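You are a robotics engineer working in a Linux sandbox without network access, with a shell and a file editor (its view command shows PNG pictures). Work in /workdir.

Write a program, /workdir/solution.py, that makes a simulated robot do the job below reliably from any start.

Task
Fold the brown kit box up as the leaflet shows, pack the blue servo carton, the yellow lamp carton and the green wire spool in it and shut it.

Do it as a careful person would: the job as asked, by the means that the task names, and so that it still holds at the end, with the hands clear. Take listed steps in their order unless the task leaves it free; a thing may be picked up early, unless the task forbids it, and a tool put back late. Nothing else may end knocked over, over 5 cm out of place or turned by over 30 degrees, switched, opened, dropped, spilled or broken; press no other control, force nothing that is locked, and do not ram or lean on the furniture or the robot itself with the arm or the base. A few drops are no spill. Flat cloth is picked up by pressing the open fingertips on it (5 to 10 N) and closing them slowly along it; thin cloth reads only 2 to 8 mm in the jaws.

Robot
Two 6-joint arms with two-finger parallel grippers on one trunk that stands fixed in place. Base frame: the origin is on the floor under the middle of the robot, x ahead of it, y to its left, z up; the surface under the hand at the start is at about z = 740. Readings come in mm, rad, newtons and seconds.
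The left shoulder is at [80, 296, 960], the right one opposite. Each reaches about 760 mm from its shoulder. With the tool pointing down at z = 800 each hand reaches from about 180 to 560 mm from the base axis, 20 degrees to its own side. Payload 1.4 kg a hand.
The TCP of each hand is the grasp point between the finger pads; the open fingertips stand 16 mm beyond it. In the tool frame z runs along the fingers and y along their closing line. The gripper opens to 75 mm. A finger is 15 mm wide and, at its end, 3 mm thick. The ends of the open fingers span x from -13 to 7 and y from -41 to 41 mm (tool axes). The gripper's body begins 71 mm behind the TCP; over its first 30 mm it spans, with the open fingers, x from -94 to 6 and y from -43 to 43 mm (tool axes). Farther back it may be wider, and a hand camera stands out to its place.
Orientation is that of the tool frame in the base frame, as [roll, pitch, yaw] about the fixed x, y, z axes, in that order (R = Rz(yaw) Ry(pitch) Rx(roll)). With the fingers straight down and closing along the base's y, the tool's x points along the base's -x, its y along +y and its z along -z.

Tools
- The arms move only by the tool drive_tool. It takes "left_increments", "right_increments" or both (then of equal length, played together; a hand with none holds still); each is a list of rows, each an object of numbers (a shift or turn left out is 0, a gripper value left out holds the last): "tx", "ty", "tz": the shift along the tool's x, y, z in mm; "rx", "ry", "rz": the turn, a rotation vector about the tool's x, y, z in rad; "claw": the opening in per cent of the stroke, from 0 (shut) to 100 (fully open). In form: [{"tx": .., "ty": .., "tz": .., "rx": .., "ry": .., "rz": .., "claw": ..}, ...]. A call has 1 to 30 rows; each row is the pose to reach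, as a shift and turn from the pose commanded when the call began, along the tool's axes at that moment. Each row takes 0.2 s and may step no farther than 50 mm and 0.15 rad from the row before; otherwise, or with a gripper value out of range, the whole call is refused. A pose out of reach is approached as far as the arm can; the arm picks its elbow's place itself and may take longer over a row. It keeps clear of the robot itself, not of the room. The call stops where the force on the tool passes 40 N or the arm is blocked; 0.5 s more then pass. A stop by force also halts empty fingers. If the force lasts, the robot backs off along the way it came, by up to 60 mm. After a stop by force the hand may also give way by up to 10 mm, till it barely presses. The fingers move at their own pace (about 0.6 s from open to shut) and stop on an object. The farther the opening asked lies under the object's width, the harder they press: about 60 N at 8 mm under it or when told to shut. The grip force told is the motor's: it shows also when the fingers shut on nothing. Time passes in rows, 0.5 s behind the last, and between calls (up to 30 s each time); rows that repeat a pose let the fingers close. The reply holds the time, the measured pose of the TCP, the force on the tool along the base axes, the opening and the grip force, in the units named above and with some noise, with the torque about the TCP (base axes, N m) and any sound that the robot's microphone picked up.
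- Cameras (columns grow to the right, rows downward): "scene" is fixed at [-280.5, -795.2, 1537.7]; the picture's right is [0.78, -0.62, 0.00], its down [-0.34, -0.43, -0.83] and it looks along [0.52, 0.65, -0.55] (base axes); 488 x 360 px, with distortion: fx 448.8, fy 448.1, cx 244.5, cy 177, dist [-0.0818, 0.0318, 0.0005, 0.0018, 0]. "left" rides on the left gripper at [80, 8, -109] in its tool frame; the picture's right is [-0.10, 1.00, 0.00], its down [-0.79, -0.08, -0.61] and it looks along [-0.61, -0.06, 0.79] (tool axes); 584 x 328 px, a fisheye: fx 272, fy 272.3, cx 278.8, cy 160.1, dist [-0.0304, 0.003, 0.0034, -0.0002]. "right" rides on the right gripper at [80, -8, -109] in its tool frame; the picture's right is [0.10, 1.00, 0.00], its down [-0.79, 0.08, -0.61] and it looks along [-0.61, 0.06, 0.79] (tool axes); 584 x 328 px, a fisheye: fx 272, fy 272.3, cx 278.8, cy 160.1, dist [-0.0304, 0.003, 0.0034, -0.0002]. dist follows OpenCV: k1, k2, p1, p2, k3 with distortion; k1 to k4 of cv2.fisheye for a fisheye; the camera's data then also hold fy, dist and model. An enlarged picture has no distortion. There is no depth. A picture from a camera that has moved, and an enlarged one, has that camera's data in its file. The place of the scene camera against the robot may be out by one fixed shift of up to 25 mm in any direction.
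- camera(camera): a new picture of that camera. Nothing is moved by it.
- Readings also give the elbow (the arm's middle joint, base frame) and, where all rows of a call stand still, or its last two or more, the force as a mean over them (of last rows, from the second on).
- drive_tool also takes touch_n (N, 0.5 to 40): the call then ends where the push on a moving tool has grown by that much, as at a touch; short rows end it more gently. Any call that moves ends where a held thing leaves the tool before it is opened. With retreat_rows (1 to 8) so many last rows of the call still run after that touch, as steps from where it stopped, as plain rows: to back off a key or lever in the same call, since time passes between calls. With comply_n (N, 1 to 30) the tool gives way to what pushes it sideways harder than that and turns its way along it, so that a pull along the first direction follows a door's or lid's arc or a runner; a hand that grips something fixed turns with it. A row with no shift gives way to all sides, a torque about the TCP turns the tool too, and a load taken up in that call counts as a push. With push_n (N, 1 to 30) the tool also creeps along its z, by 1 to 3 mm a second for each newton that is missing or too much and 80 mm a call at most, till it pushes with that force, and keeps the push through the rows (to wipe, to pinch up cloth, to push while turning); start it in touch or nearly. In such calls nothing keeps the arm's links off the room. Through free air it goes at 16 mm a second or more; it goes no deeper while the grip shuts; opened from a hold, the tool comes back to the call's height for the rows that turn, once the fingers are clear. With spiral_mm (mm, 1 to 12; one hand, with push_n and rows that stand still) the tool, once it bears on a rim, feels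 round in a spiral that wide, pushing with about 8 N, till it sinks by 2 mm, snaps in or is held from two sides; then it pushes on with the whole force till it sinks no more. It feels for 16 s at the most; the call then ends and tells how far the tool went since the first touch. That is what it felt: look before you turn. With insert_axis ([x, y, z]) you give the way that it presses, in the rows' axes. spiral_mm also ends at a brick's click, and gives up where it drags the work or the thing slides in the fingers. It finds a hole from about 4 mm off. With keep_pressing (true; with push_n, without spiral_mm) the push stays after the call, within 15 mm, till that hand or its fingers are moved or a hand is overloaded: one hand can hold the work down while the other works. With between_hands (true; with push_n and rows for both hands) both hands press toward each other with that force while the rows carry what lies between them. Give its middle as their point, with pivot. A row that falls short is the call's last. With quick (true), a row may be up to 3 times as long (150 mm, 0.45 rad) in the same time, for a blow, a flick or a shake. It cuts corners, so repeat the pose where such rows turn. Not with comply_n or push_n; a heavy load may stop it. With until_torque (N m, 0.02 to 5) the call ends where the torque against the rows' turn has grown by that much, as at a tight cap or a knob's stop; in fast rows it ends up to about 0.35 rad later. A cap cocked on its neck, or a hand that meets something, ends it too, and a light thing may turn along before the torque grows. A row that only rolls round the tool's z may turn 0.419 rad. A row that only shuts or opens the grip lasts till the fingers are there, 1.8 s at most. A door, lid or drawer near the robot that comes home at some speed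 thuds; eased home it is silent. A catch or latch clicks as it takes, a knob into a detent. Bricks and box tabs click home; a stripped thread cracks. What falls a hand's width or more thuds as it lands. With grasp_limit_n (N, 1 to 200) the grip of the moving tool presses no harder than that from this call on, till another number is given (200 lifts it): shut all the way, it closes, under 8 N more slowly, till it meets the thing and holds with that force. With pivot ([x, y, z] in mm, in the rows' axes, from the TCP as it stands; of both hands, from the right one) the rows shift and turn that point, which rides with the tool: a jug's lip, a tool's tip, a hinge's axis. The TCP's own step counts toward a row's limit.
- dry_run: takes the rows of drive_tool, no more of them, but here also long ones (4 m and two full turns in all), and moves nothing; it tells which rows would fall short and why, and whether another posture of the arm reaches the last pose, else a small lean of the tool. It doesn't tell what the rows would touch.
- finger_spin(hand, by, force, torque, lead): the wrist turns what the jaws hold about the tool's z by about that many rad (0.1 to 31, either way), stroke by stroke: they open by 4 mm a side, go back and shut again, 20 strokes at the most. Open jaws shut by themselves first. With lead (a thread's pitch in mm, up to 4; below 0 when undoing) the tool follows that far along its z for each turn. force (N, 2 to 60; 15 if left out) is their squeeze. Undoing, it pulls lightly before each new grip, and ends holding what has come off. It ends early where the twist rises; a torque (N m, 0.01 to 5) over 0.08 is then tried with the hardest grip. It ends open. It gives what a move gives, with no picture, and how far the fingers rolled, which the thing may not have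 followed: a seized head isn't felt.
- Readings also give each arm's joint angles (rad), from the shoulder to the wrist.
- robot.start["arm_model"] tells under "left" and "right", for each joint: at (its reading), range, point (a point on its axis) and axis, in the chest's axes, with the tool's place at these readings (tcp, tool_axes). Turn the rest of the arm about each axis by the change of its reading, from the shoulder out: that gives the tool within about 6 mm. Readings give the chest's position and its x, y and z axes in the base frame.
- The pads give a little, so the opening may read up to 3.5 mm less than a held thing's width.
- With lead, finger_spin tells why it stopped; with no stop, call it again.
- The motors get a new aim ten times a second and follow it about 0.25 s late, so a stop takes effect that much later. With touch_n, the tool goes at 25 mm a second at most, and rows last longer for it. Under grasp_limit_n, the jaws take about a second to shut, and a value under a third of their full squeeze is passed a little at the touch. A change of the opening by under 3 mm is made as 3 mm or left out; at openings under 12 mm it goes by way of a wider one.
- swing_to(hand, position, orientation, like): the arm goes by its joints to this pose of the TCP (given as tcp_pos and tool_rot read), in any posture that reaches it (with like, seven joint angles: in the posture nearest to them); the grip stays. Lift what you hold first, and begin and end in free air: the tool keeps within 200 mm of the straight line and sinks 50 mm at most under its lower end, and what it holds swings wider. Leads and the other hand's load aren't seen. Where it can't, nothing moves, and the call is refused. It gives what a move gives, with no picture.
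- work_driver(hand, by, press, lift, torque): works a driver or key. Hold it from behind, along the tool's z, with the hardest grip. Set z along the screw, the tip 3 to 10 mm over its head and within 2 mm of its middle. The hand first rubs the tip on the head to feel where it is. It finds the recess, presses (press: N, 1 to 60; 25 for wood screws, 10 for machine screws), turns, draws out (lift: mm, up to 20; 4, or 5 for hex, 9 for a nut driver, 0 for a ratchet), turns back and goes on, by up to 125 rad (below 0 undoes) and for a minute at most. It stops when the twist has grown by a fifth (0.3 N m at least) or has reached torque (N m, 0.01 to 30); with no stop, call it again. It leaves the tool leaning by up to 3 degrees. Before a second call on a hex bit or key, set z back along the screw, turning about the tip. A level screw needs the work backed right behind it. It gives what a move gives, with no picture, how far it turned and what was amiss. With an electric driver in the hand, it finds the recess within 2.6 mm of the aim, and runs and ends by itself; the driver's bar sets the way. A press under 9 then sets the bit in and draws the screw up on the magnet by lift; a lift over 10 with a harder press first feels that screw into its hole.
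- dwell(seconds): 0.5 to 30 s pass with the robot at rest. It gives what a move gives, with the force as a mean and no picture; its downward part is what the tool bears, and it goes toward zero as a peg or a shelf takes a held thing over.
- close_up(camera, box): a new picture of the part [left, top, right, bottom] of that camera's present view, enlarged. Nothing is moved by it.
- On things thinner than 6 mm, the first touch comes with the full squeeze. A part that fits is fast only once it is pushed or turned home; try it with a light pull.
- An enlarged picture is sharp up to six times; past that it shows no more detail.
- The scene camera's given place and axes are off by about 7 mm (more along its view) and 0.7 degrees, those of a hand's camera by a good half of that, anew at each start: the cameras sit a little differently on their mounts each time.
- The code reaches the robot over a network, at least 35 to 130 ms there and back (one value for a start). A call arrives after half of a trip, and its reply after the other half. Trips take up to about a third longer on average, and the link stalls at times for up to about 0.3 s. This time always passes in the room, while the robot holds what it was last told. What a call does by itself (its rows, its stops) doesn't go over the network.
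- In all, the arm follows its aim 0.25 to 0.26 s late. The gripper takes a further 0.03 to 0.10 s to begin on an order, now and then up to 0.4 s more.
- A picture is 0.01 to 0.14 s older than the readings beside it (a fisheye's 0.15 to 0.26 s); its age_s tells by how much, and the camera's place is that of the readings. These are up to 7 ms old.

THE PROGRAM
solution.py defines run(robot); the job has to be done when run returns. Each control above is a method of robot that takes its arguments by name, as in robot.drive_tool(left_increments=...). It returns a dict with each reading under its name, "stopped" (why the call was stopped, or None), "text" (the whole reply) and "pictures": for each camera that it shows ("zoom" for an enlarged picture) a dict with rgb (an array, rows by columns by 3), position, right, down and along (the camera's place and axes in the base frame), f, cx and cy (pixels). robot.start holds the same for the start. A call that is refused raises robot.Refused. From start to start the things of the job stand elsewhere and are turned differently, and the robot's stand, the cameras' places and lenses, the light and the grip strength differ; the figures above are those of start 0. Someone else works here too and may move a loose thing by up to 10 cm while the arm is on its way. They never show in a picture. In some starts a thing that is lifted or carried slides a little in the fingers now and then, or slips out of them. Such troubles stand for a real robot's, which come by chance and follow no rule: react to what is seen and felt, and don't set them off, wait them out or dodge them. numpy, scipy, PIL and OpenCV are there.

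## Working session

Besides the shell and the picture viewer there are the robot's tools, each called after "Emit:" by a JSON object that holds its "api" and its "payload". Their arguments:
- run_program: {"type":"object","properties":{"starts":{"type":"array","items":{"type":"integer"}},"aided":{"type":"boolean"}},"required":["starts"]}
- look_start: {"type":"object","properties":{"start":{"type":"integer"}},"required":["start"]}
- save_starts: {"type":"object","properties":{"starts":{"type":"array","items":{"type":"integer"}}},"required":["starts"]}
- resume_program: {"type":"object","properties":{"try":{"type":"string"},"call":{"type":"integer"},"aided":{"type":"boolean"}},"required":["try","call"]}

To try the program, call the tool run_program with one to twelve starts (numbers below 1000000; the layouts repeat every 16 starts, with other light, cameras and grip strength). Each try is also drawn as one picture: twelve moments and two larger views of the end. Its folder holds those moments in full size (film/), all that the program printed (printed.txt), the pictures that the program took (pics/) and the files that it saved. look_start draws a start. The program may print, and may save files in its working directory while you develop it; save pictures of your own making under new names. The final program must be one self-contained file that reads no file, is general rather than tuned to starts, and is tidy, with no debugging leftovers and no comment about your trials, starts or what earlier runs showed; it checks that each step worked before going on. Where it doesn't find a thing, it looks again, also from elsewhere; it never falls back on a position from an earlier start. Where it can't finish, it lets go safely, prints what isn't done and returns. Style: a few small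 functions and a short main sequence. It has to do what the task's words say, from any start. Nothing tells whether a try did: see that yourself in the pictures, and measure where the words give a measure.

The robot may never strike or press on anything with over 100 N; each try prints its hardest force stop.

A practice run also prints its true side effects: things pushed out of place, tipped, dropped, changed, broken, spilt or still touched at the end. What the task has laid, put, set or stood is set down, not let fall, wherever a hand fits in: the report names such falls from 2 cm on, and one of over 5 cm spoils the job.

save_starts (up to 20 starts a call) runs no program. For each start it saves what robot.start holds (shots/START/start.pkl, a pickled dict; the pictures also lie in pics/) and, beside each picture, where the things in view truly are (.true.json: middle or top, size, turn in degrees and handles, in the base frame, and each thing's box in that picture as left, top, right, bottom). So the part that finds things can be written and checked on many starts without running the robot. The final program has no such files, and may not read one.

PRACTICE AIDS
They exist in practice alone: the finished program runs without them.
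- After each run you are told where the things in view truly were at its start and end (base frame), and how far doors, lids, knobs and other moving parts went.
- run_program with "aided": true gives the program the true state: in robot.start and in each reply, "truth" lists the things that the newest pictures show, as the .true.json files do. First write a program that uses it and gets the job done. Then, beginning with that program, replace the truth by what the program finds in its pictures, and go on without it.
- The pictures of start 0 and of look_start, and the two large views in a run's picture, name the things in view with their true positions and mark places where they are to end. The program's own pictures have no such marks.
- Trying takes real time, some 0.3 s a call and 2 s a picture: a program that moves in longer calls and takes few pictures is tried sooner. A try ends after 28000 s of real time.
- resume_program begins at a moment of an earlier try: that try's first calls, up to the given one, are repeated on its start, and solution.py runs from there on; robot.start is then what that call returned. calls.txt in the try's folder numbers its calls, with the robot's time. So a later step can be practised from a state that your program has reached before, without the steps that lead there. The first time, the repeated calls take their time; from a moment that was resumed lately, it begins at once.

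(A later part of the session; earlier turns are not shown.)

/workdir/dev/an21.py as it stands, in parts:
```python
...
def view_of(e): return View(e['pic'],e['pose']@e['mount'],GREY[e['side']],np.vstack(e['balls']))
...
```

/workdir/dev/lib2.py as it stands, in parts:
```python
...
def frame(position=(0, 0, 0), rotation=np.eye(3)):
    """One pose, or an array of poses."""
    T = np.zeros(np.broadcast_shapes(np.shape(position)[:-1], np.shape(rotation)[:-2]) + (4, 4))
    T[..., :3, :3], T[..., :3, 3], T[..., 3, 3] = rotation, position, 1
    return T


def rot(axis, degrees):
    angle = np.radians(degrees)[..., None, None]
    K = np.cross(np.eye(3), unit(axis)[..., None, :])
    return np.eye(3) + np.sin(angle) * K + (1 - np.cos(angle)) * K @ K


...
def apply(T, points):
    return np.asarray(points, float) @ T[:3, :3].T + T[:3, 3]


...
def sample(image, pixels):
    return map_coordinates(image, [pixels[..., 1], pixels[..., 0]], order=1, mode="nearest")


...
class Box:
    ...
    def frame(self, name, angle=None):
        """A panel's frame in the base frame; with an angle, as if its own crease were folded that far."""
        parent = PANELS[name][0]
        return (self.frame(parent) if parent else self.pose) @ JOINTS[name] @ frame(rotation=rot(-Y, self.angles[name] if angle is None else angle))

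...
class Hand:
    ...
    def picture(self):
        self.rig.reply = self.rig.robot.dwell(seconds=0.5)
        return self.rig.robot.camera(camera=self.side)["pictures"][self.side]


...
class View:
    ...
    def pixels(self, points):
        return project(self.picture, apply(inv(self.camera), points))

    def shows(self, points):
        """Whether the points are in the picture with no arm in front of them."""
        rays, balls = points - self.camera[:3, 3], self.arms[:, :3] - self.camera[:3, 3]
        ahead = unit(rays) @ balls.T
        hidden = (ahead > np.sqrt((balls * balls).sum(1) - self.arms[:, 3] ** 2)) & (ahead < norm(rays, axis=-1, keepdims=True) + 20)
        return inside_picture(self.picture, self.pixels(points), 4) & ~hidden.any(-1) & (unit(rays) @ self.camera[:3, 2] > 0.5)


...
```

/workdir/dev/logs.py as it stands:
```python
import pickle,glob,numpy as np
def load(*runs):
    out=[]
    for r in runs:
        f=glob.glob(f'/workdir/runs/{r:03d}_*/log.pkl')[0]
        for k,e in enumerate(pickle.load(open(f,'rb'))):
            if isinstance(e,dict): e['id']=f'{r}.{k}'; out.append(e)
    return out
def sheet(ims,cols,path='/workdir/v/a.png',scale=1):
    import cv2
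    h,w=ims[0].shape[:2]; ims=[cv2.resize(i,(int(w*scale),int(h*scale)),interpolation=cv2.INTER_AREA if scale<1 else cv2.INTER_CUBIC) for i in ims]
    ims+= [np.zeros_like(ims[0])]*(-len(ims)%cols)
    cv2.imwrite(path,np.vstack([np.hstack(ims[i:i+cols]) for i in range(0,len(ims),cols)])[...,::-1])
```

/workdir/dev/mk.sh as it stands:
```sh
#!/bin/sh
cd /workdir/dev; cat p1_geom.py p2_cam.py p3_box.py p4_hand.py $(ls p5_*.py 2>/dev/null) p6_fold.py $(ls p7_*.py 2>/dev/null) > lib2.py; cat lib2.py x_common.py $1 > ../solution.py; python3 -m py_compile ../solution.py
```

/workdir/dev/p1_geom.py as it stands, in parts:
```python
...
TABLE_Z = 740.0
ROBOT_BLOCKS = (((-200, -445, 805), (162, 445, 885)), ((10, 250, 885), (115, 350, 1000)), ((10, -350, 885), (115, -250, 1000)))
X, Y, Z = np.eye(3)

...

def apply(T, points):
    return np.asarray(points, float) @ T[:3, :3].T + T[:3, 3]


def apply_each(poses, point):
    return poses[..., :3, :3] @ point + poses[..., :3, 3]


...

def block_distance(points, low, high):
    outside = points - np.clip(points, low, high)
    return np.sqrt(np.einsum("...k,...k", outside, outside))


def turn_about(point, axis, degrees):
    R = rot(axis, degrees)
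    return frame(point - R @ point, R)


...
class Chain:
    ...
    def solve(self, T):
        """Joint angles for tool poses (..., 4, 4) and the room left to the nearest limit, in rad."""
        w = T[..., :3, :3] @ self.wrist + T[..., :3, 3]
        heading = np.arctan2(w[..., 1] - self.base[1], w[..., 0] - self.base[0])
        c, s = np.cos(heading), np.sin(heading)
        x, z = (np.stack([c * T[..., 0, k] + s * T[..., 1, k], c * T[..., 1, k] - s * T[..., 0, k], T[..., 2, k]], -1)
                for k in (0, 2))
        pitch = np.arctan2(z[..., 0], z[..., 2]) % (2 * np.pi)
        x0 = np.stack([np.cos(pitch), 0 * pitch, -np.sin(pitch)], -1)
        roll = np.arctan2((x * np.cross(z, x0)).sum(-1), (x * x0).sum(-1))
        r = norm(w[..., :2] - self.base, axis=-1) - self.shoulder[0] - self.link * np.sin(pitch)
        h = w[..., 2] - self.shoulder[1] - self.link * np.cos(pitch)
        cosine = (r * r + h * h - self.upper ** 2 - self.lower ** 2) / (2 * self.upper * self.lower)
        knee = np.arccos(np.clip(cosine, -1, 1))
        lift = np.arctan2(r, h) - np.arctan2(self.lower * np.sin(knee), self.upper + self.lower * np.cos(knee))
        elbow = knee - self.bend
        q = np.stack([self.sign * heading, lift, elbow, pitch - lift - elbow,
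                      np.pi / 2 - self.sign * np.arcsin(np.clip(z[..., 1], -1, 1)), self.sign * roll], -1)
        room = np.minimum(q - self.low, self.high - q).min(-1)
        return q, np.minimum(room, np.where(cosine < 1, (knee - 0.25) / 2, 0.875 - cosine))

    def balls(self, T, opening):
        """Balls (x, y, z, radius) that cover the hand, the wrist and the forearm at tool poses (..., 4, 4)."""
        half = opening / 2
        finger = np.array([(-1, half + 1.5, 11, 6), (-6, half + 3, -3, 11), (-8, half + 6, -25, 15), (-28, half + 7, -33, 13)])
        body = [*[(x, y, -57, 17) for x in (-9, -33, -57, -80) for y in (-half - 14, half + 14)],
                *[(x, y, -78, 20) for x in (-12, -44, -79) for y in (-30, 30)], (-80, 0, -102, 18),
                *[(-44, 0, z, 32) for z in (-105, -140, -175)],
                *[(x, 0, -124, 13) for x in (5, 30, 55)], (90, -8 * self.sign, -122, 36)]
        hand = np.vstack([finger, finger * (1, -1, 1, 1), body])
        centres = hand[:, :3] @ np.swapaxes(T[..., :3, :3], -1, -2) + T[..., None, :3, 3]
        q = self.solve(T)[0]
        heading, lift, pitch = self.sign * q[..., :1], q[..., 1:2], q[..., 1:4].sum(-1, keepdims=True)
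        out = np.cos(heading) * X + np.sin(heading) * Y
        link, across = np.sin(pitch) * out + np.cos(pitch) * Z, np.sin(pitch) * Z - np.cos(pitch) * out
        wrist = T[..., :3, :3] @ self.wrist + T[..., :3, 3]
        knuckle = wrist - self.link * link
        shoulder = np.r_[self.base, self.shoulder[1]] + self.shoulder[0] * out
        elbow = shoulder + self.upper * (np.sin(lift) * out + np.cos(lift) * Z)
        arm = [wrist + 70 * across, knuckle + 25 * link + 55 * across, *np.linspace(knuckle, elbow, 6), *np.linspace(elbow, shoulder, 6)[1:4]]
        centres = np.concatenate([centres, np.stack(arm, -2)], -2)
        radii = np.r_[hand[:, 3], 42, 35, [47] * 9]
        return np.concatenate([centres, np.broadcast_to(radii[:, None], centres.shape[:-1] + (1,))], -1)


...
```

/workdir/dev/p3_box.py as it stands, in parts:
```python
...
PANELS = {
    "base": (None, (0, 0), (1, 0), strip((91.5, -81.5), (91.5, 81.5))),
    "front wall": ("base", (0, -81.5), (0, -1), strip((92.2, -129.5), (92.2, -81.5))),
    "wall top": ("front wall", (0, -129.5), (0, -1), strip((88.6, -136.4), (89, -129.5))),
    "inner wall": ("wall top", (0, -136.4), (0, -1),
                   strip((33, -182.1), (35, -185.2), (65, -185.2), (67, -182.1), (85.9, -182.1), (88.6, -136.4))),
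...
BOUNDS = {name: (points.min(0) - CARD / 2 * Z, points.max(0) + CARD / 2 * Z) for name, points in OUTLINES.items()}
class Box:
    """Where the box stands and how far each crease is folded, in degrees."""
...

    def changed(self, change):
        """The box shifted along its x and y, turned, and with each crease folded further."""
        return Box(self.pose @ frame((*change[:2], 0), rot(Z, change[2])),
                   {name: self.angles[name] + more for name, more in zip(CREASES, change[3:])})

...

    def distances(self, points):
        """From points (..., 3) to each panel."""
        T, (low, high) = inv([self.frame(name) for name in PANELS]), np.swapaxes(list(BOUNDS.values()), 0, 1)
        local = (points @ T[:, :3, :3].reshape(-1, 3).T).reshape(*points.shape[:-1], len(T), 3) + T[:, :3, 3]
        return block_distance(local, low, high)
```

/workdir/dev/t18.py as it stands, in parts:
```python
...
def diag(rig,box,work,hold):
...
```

View /workdir/v/a.png

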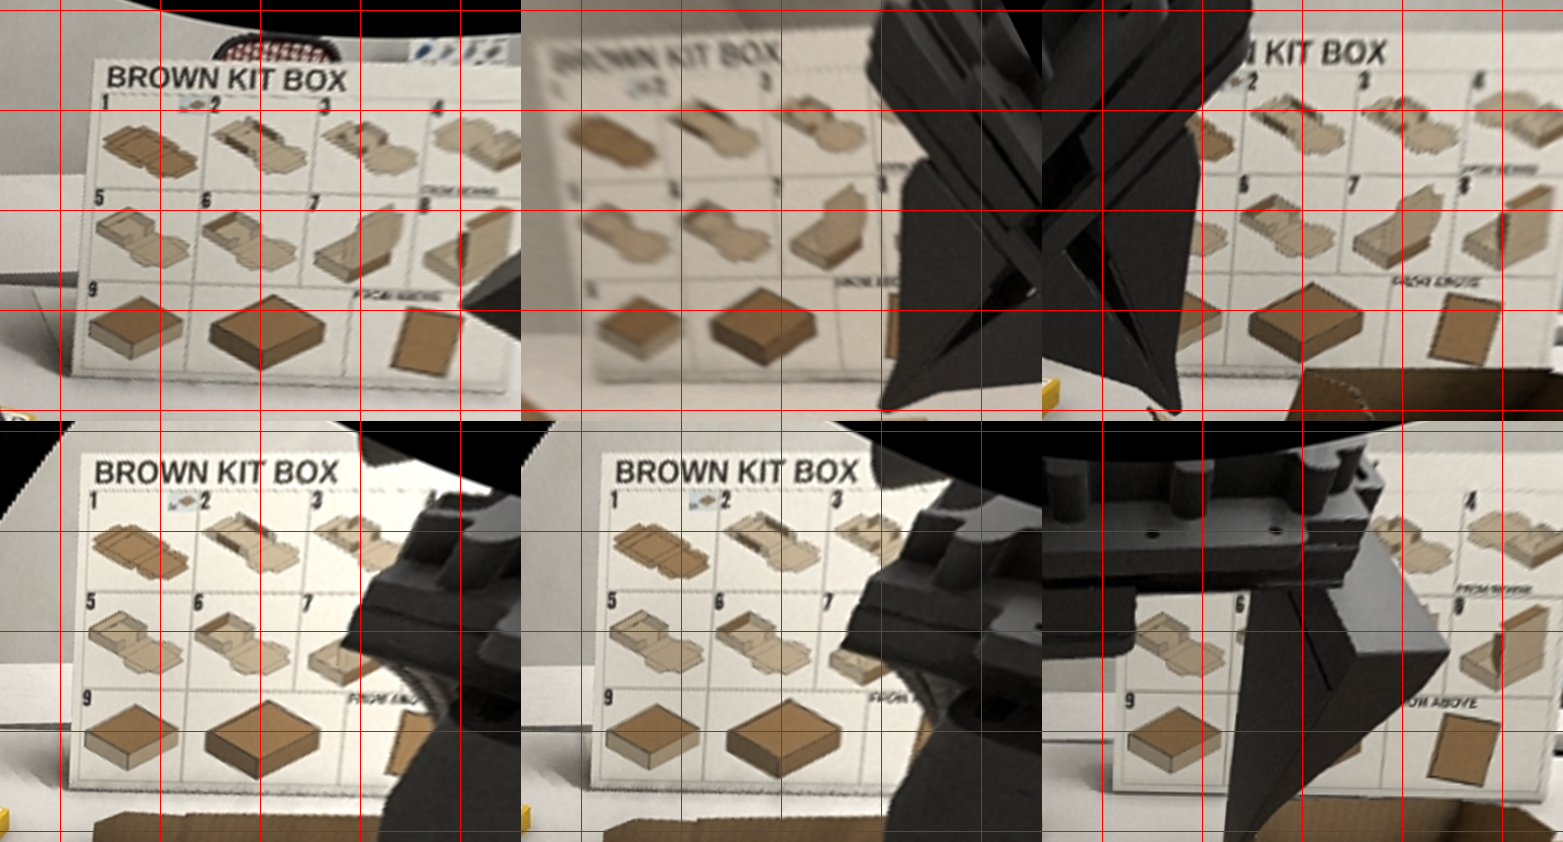

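```bash
cd /workdir/dev; cat > an23.py <<'E'
from an21 import *
from scipy.optimize import minimize
L=load(45,46,50,52,53,54,55)
V=[view_of(e) for e in L]
u,v=np.meshgrid(np.arange(-260,261.),np.arange(320,-21.,-1)); uv=np.stack([u,v,0*u],-1)
def plane(x): return frame((744,-144,740),rot(Z,-97))@frame((0,x[0],0),rot(Z,x[1])@rot(X,x[2]))
g=uv[::6,::6].reshape(-1,3); g=g[(abs(g[:,0])<200)&(g[:,1]>10)&(g[:,1]<270)]
P=apply(plane((-96,0,60)),g); V=[w for w in V if w.shows(P).mean()>.3]; print(len(V))
B=[cv2.GaussianBlur(w.colours['brown'].astype('f4'),(0,0),2) for w in V]
def cost(x):
    P=apply(plane(x),g); s=np.array([w.shows(P) for w in V]); b=np.array([sample(i,w.pixels(P)) for i,w in zip(B,V)])
    m=(b*s).sum(0)/(s.sum(0)+1e-6); return (((b-m)**2)*s).sum()/s.sum()
r=min((minimize(cost,x0,method='Nelder-Mead',options=dict(initial_simplex=np.vstack([x0,x0+np.diag([15,3,5])]),xatol=.2,fatol=1e-5)) for x0 in (np.array([-96.,0,60]),np.array([-80.,0,70]))),key=lambda r:r.fun); print(r.x,r.fun)
P=apply(plane(r.x),uv); ims=[]
for w in V:
    px=w.pixels(P).astype('f4'); im=cv2.remap(w.picture['rgb'],px[...,0],px[...,1],cv2.INTER_CUBIC).astype('f4'); im[~w.shows(P)]=np.nan; ims.append(im)
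im=np.nan_to_num(np.nanmedian(ims,0)).astype('u1'); im=cv2.resize(im,None,fx=2,fy=2)
for a in range(-250,351,50): cv2.line(im,(2*(260+a),0),(2*(260+a),700),(255,0,0),1); cv2.line(im,(0,2*(320-a)),(1100,2*(320-a)),(255,0,0),1)
sheet([im],1)
E
OMP_NUM_THREADS=1 python an23.py 2>&1 | tail -3
```

```text
44
[-102.5   -1.8   61.4] 0.032898719592947955
```

View /workdir/v/a.png

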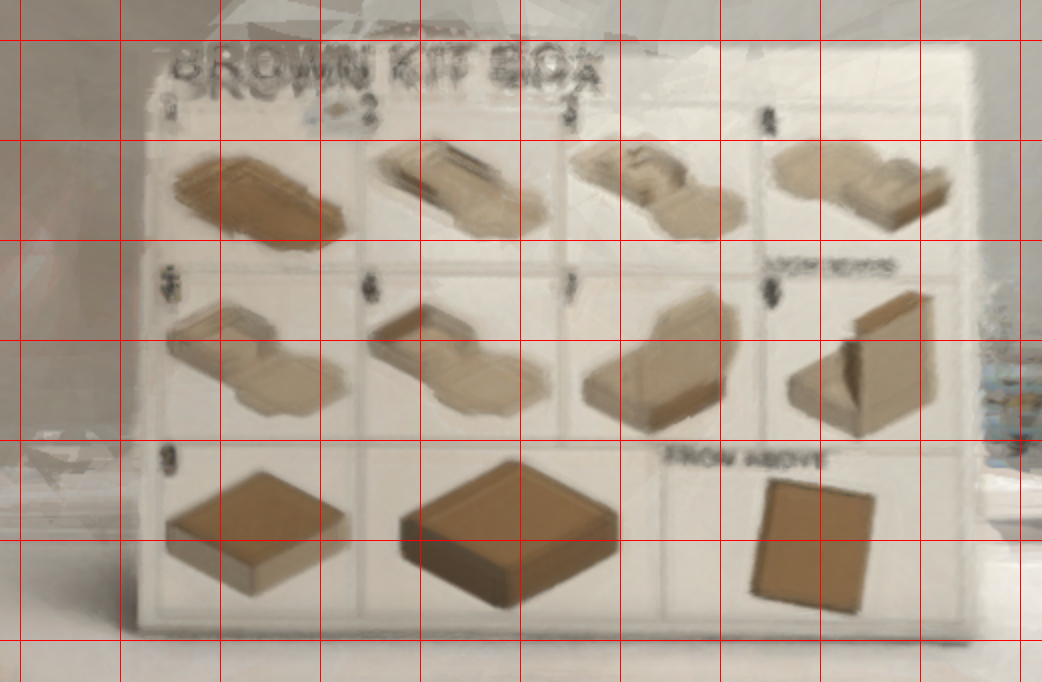

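```bash
cd /workdir/dev; cp p4_hand.py old_p4_055.py; cp p6_fold.py old_p6_055.py; cp p7_lid.py old_p7_055.py; cp p5_see.py old_p5_a.py
python - <<'E'
s=open('p1_geom.py').read()
s=s.replace('''ROBOT_BLOCKS = (((-200, -445, 805), (162, 445, 885)), ((10, 250, 885), (115, 350, 1000)), ((10, -350, 885), (115, -250, 1000)))
''','')
s=s.replace('''def block_distance(points, low, high):
    outside = points - np.clip(points, low, high)
    return np.sqrt(np.einsum("...k,...k", outside, outside))


''','')
s=s.replace('''def turn_about(point, axis, degrees):
    R = rot(axis, degrees)
    return frame(point - R @ point, R)
''','''def level(x, y, yaw, z=0.0):
    """Poses that are shifted and turned about the vertical."""
    return frame(np.stack(np.broadcast_arrays(x, y, z), -1), rot(Z, yaw))


def yaw_of(T):
    return np.degrees(np.arctan2(T[..., 1, 0], T[..., 0, 0]))


class Block(NamedTuple):
    """A cuboid: its frame, and two opposite corners in it."""
    pose: np.ndarray
    low: tuple
    high: tuple


def distances(blocks, points):
    """From points (..., 3) to each of the blocks."""
    poses, low, high = map(np.array, zip(*blocks))
    T = inv(poses)
    local = (points @ T[:, :3, :3].reshape(-1, 3).T).reshape(*points.shape[:-1], len(T), 3) + T[:, :3, 3]
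    outside = local - np.clip(local, low, high)
    return np.sqrt(np.einsum("...k,...k", outside, outside))
''')
s=s.replace('''def apply(T, points):
    return np.asarray(points, float) @ T[:3, :3].T + T[:3, 3]


def apply_each(poses, point):
    return poses[..., :3, :3] @ point + poses[..., :3, 3]
''','''def apply(T, points):
    """One point or an array of them, carried by one pose or by each of many."""
    shift = T[..., :3, 3] if T.ndim == 2 or np.ndim(points) == 1 else T[..., None, :3, 3]
    return np.asarray(points, float) @ np.swapaxes(T[..., :3, :3], -1, -2) + shift
''')
s=s.replace('''        centres = hand[:, :3] @ np.swapaxes(T[..., :3, :3], -1, -2) + T[..., None, :3, 3]
''','')
s=s.replace("centres = np.concatenate([centres, np.stack(arm, -2)], -2)","centres = np.concatenate([apply(T, hand[:, :3]), np.stack(arm, -2)], -2)")
s=s.replace("w = T[..., :3, :3] @ self.wrist + T[..., :3, 3]","w = apply(T, self.wrist)").replace("wrist = T[..., :3, :3] @ self.wrist + T[..., :3, 3]","wrist = apply(T, self.wrist)")
open('p1_geom.py','w').write(s)

s=open('p3_box.py').read()
i=s.index('    def distances(self, points):')
s=s[:i]+'''    def blocks(self):
        return {name: Block(self.frame(name), *BOUNDS[name]) for name in PANELS}
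'''
s=s.replace("self.pose @ frame((*change[:2], 0), rot(Z, change[2]))","self.pose @ level(*change[:3])")
s=s.replace('''    def changed(self, change):''','''    def at(self, pose):
        return Box(pose, self.angles)

    def changed(self, change):''')
open('p3_box.py','w').write(s)
E
grep -n "turn_about\|apply_each\|block_distance" p*.py | grep -v p3_tmp
```

```text
p4_hand.py:149:                               np.stack([block_distance(points, *block) for block in ROBOT_BLOCKS], -1)], -1)
p5_see.py:58:    origin, rays = apply_each(local, eye)[:, None], unit(points - eye) @ np.swapaxes(local[:, :3, :3], 1, 2)
```

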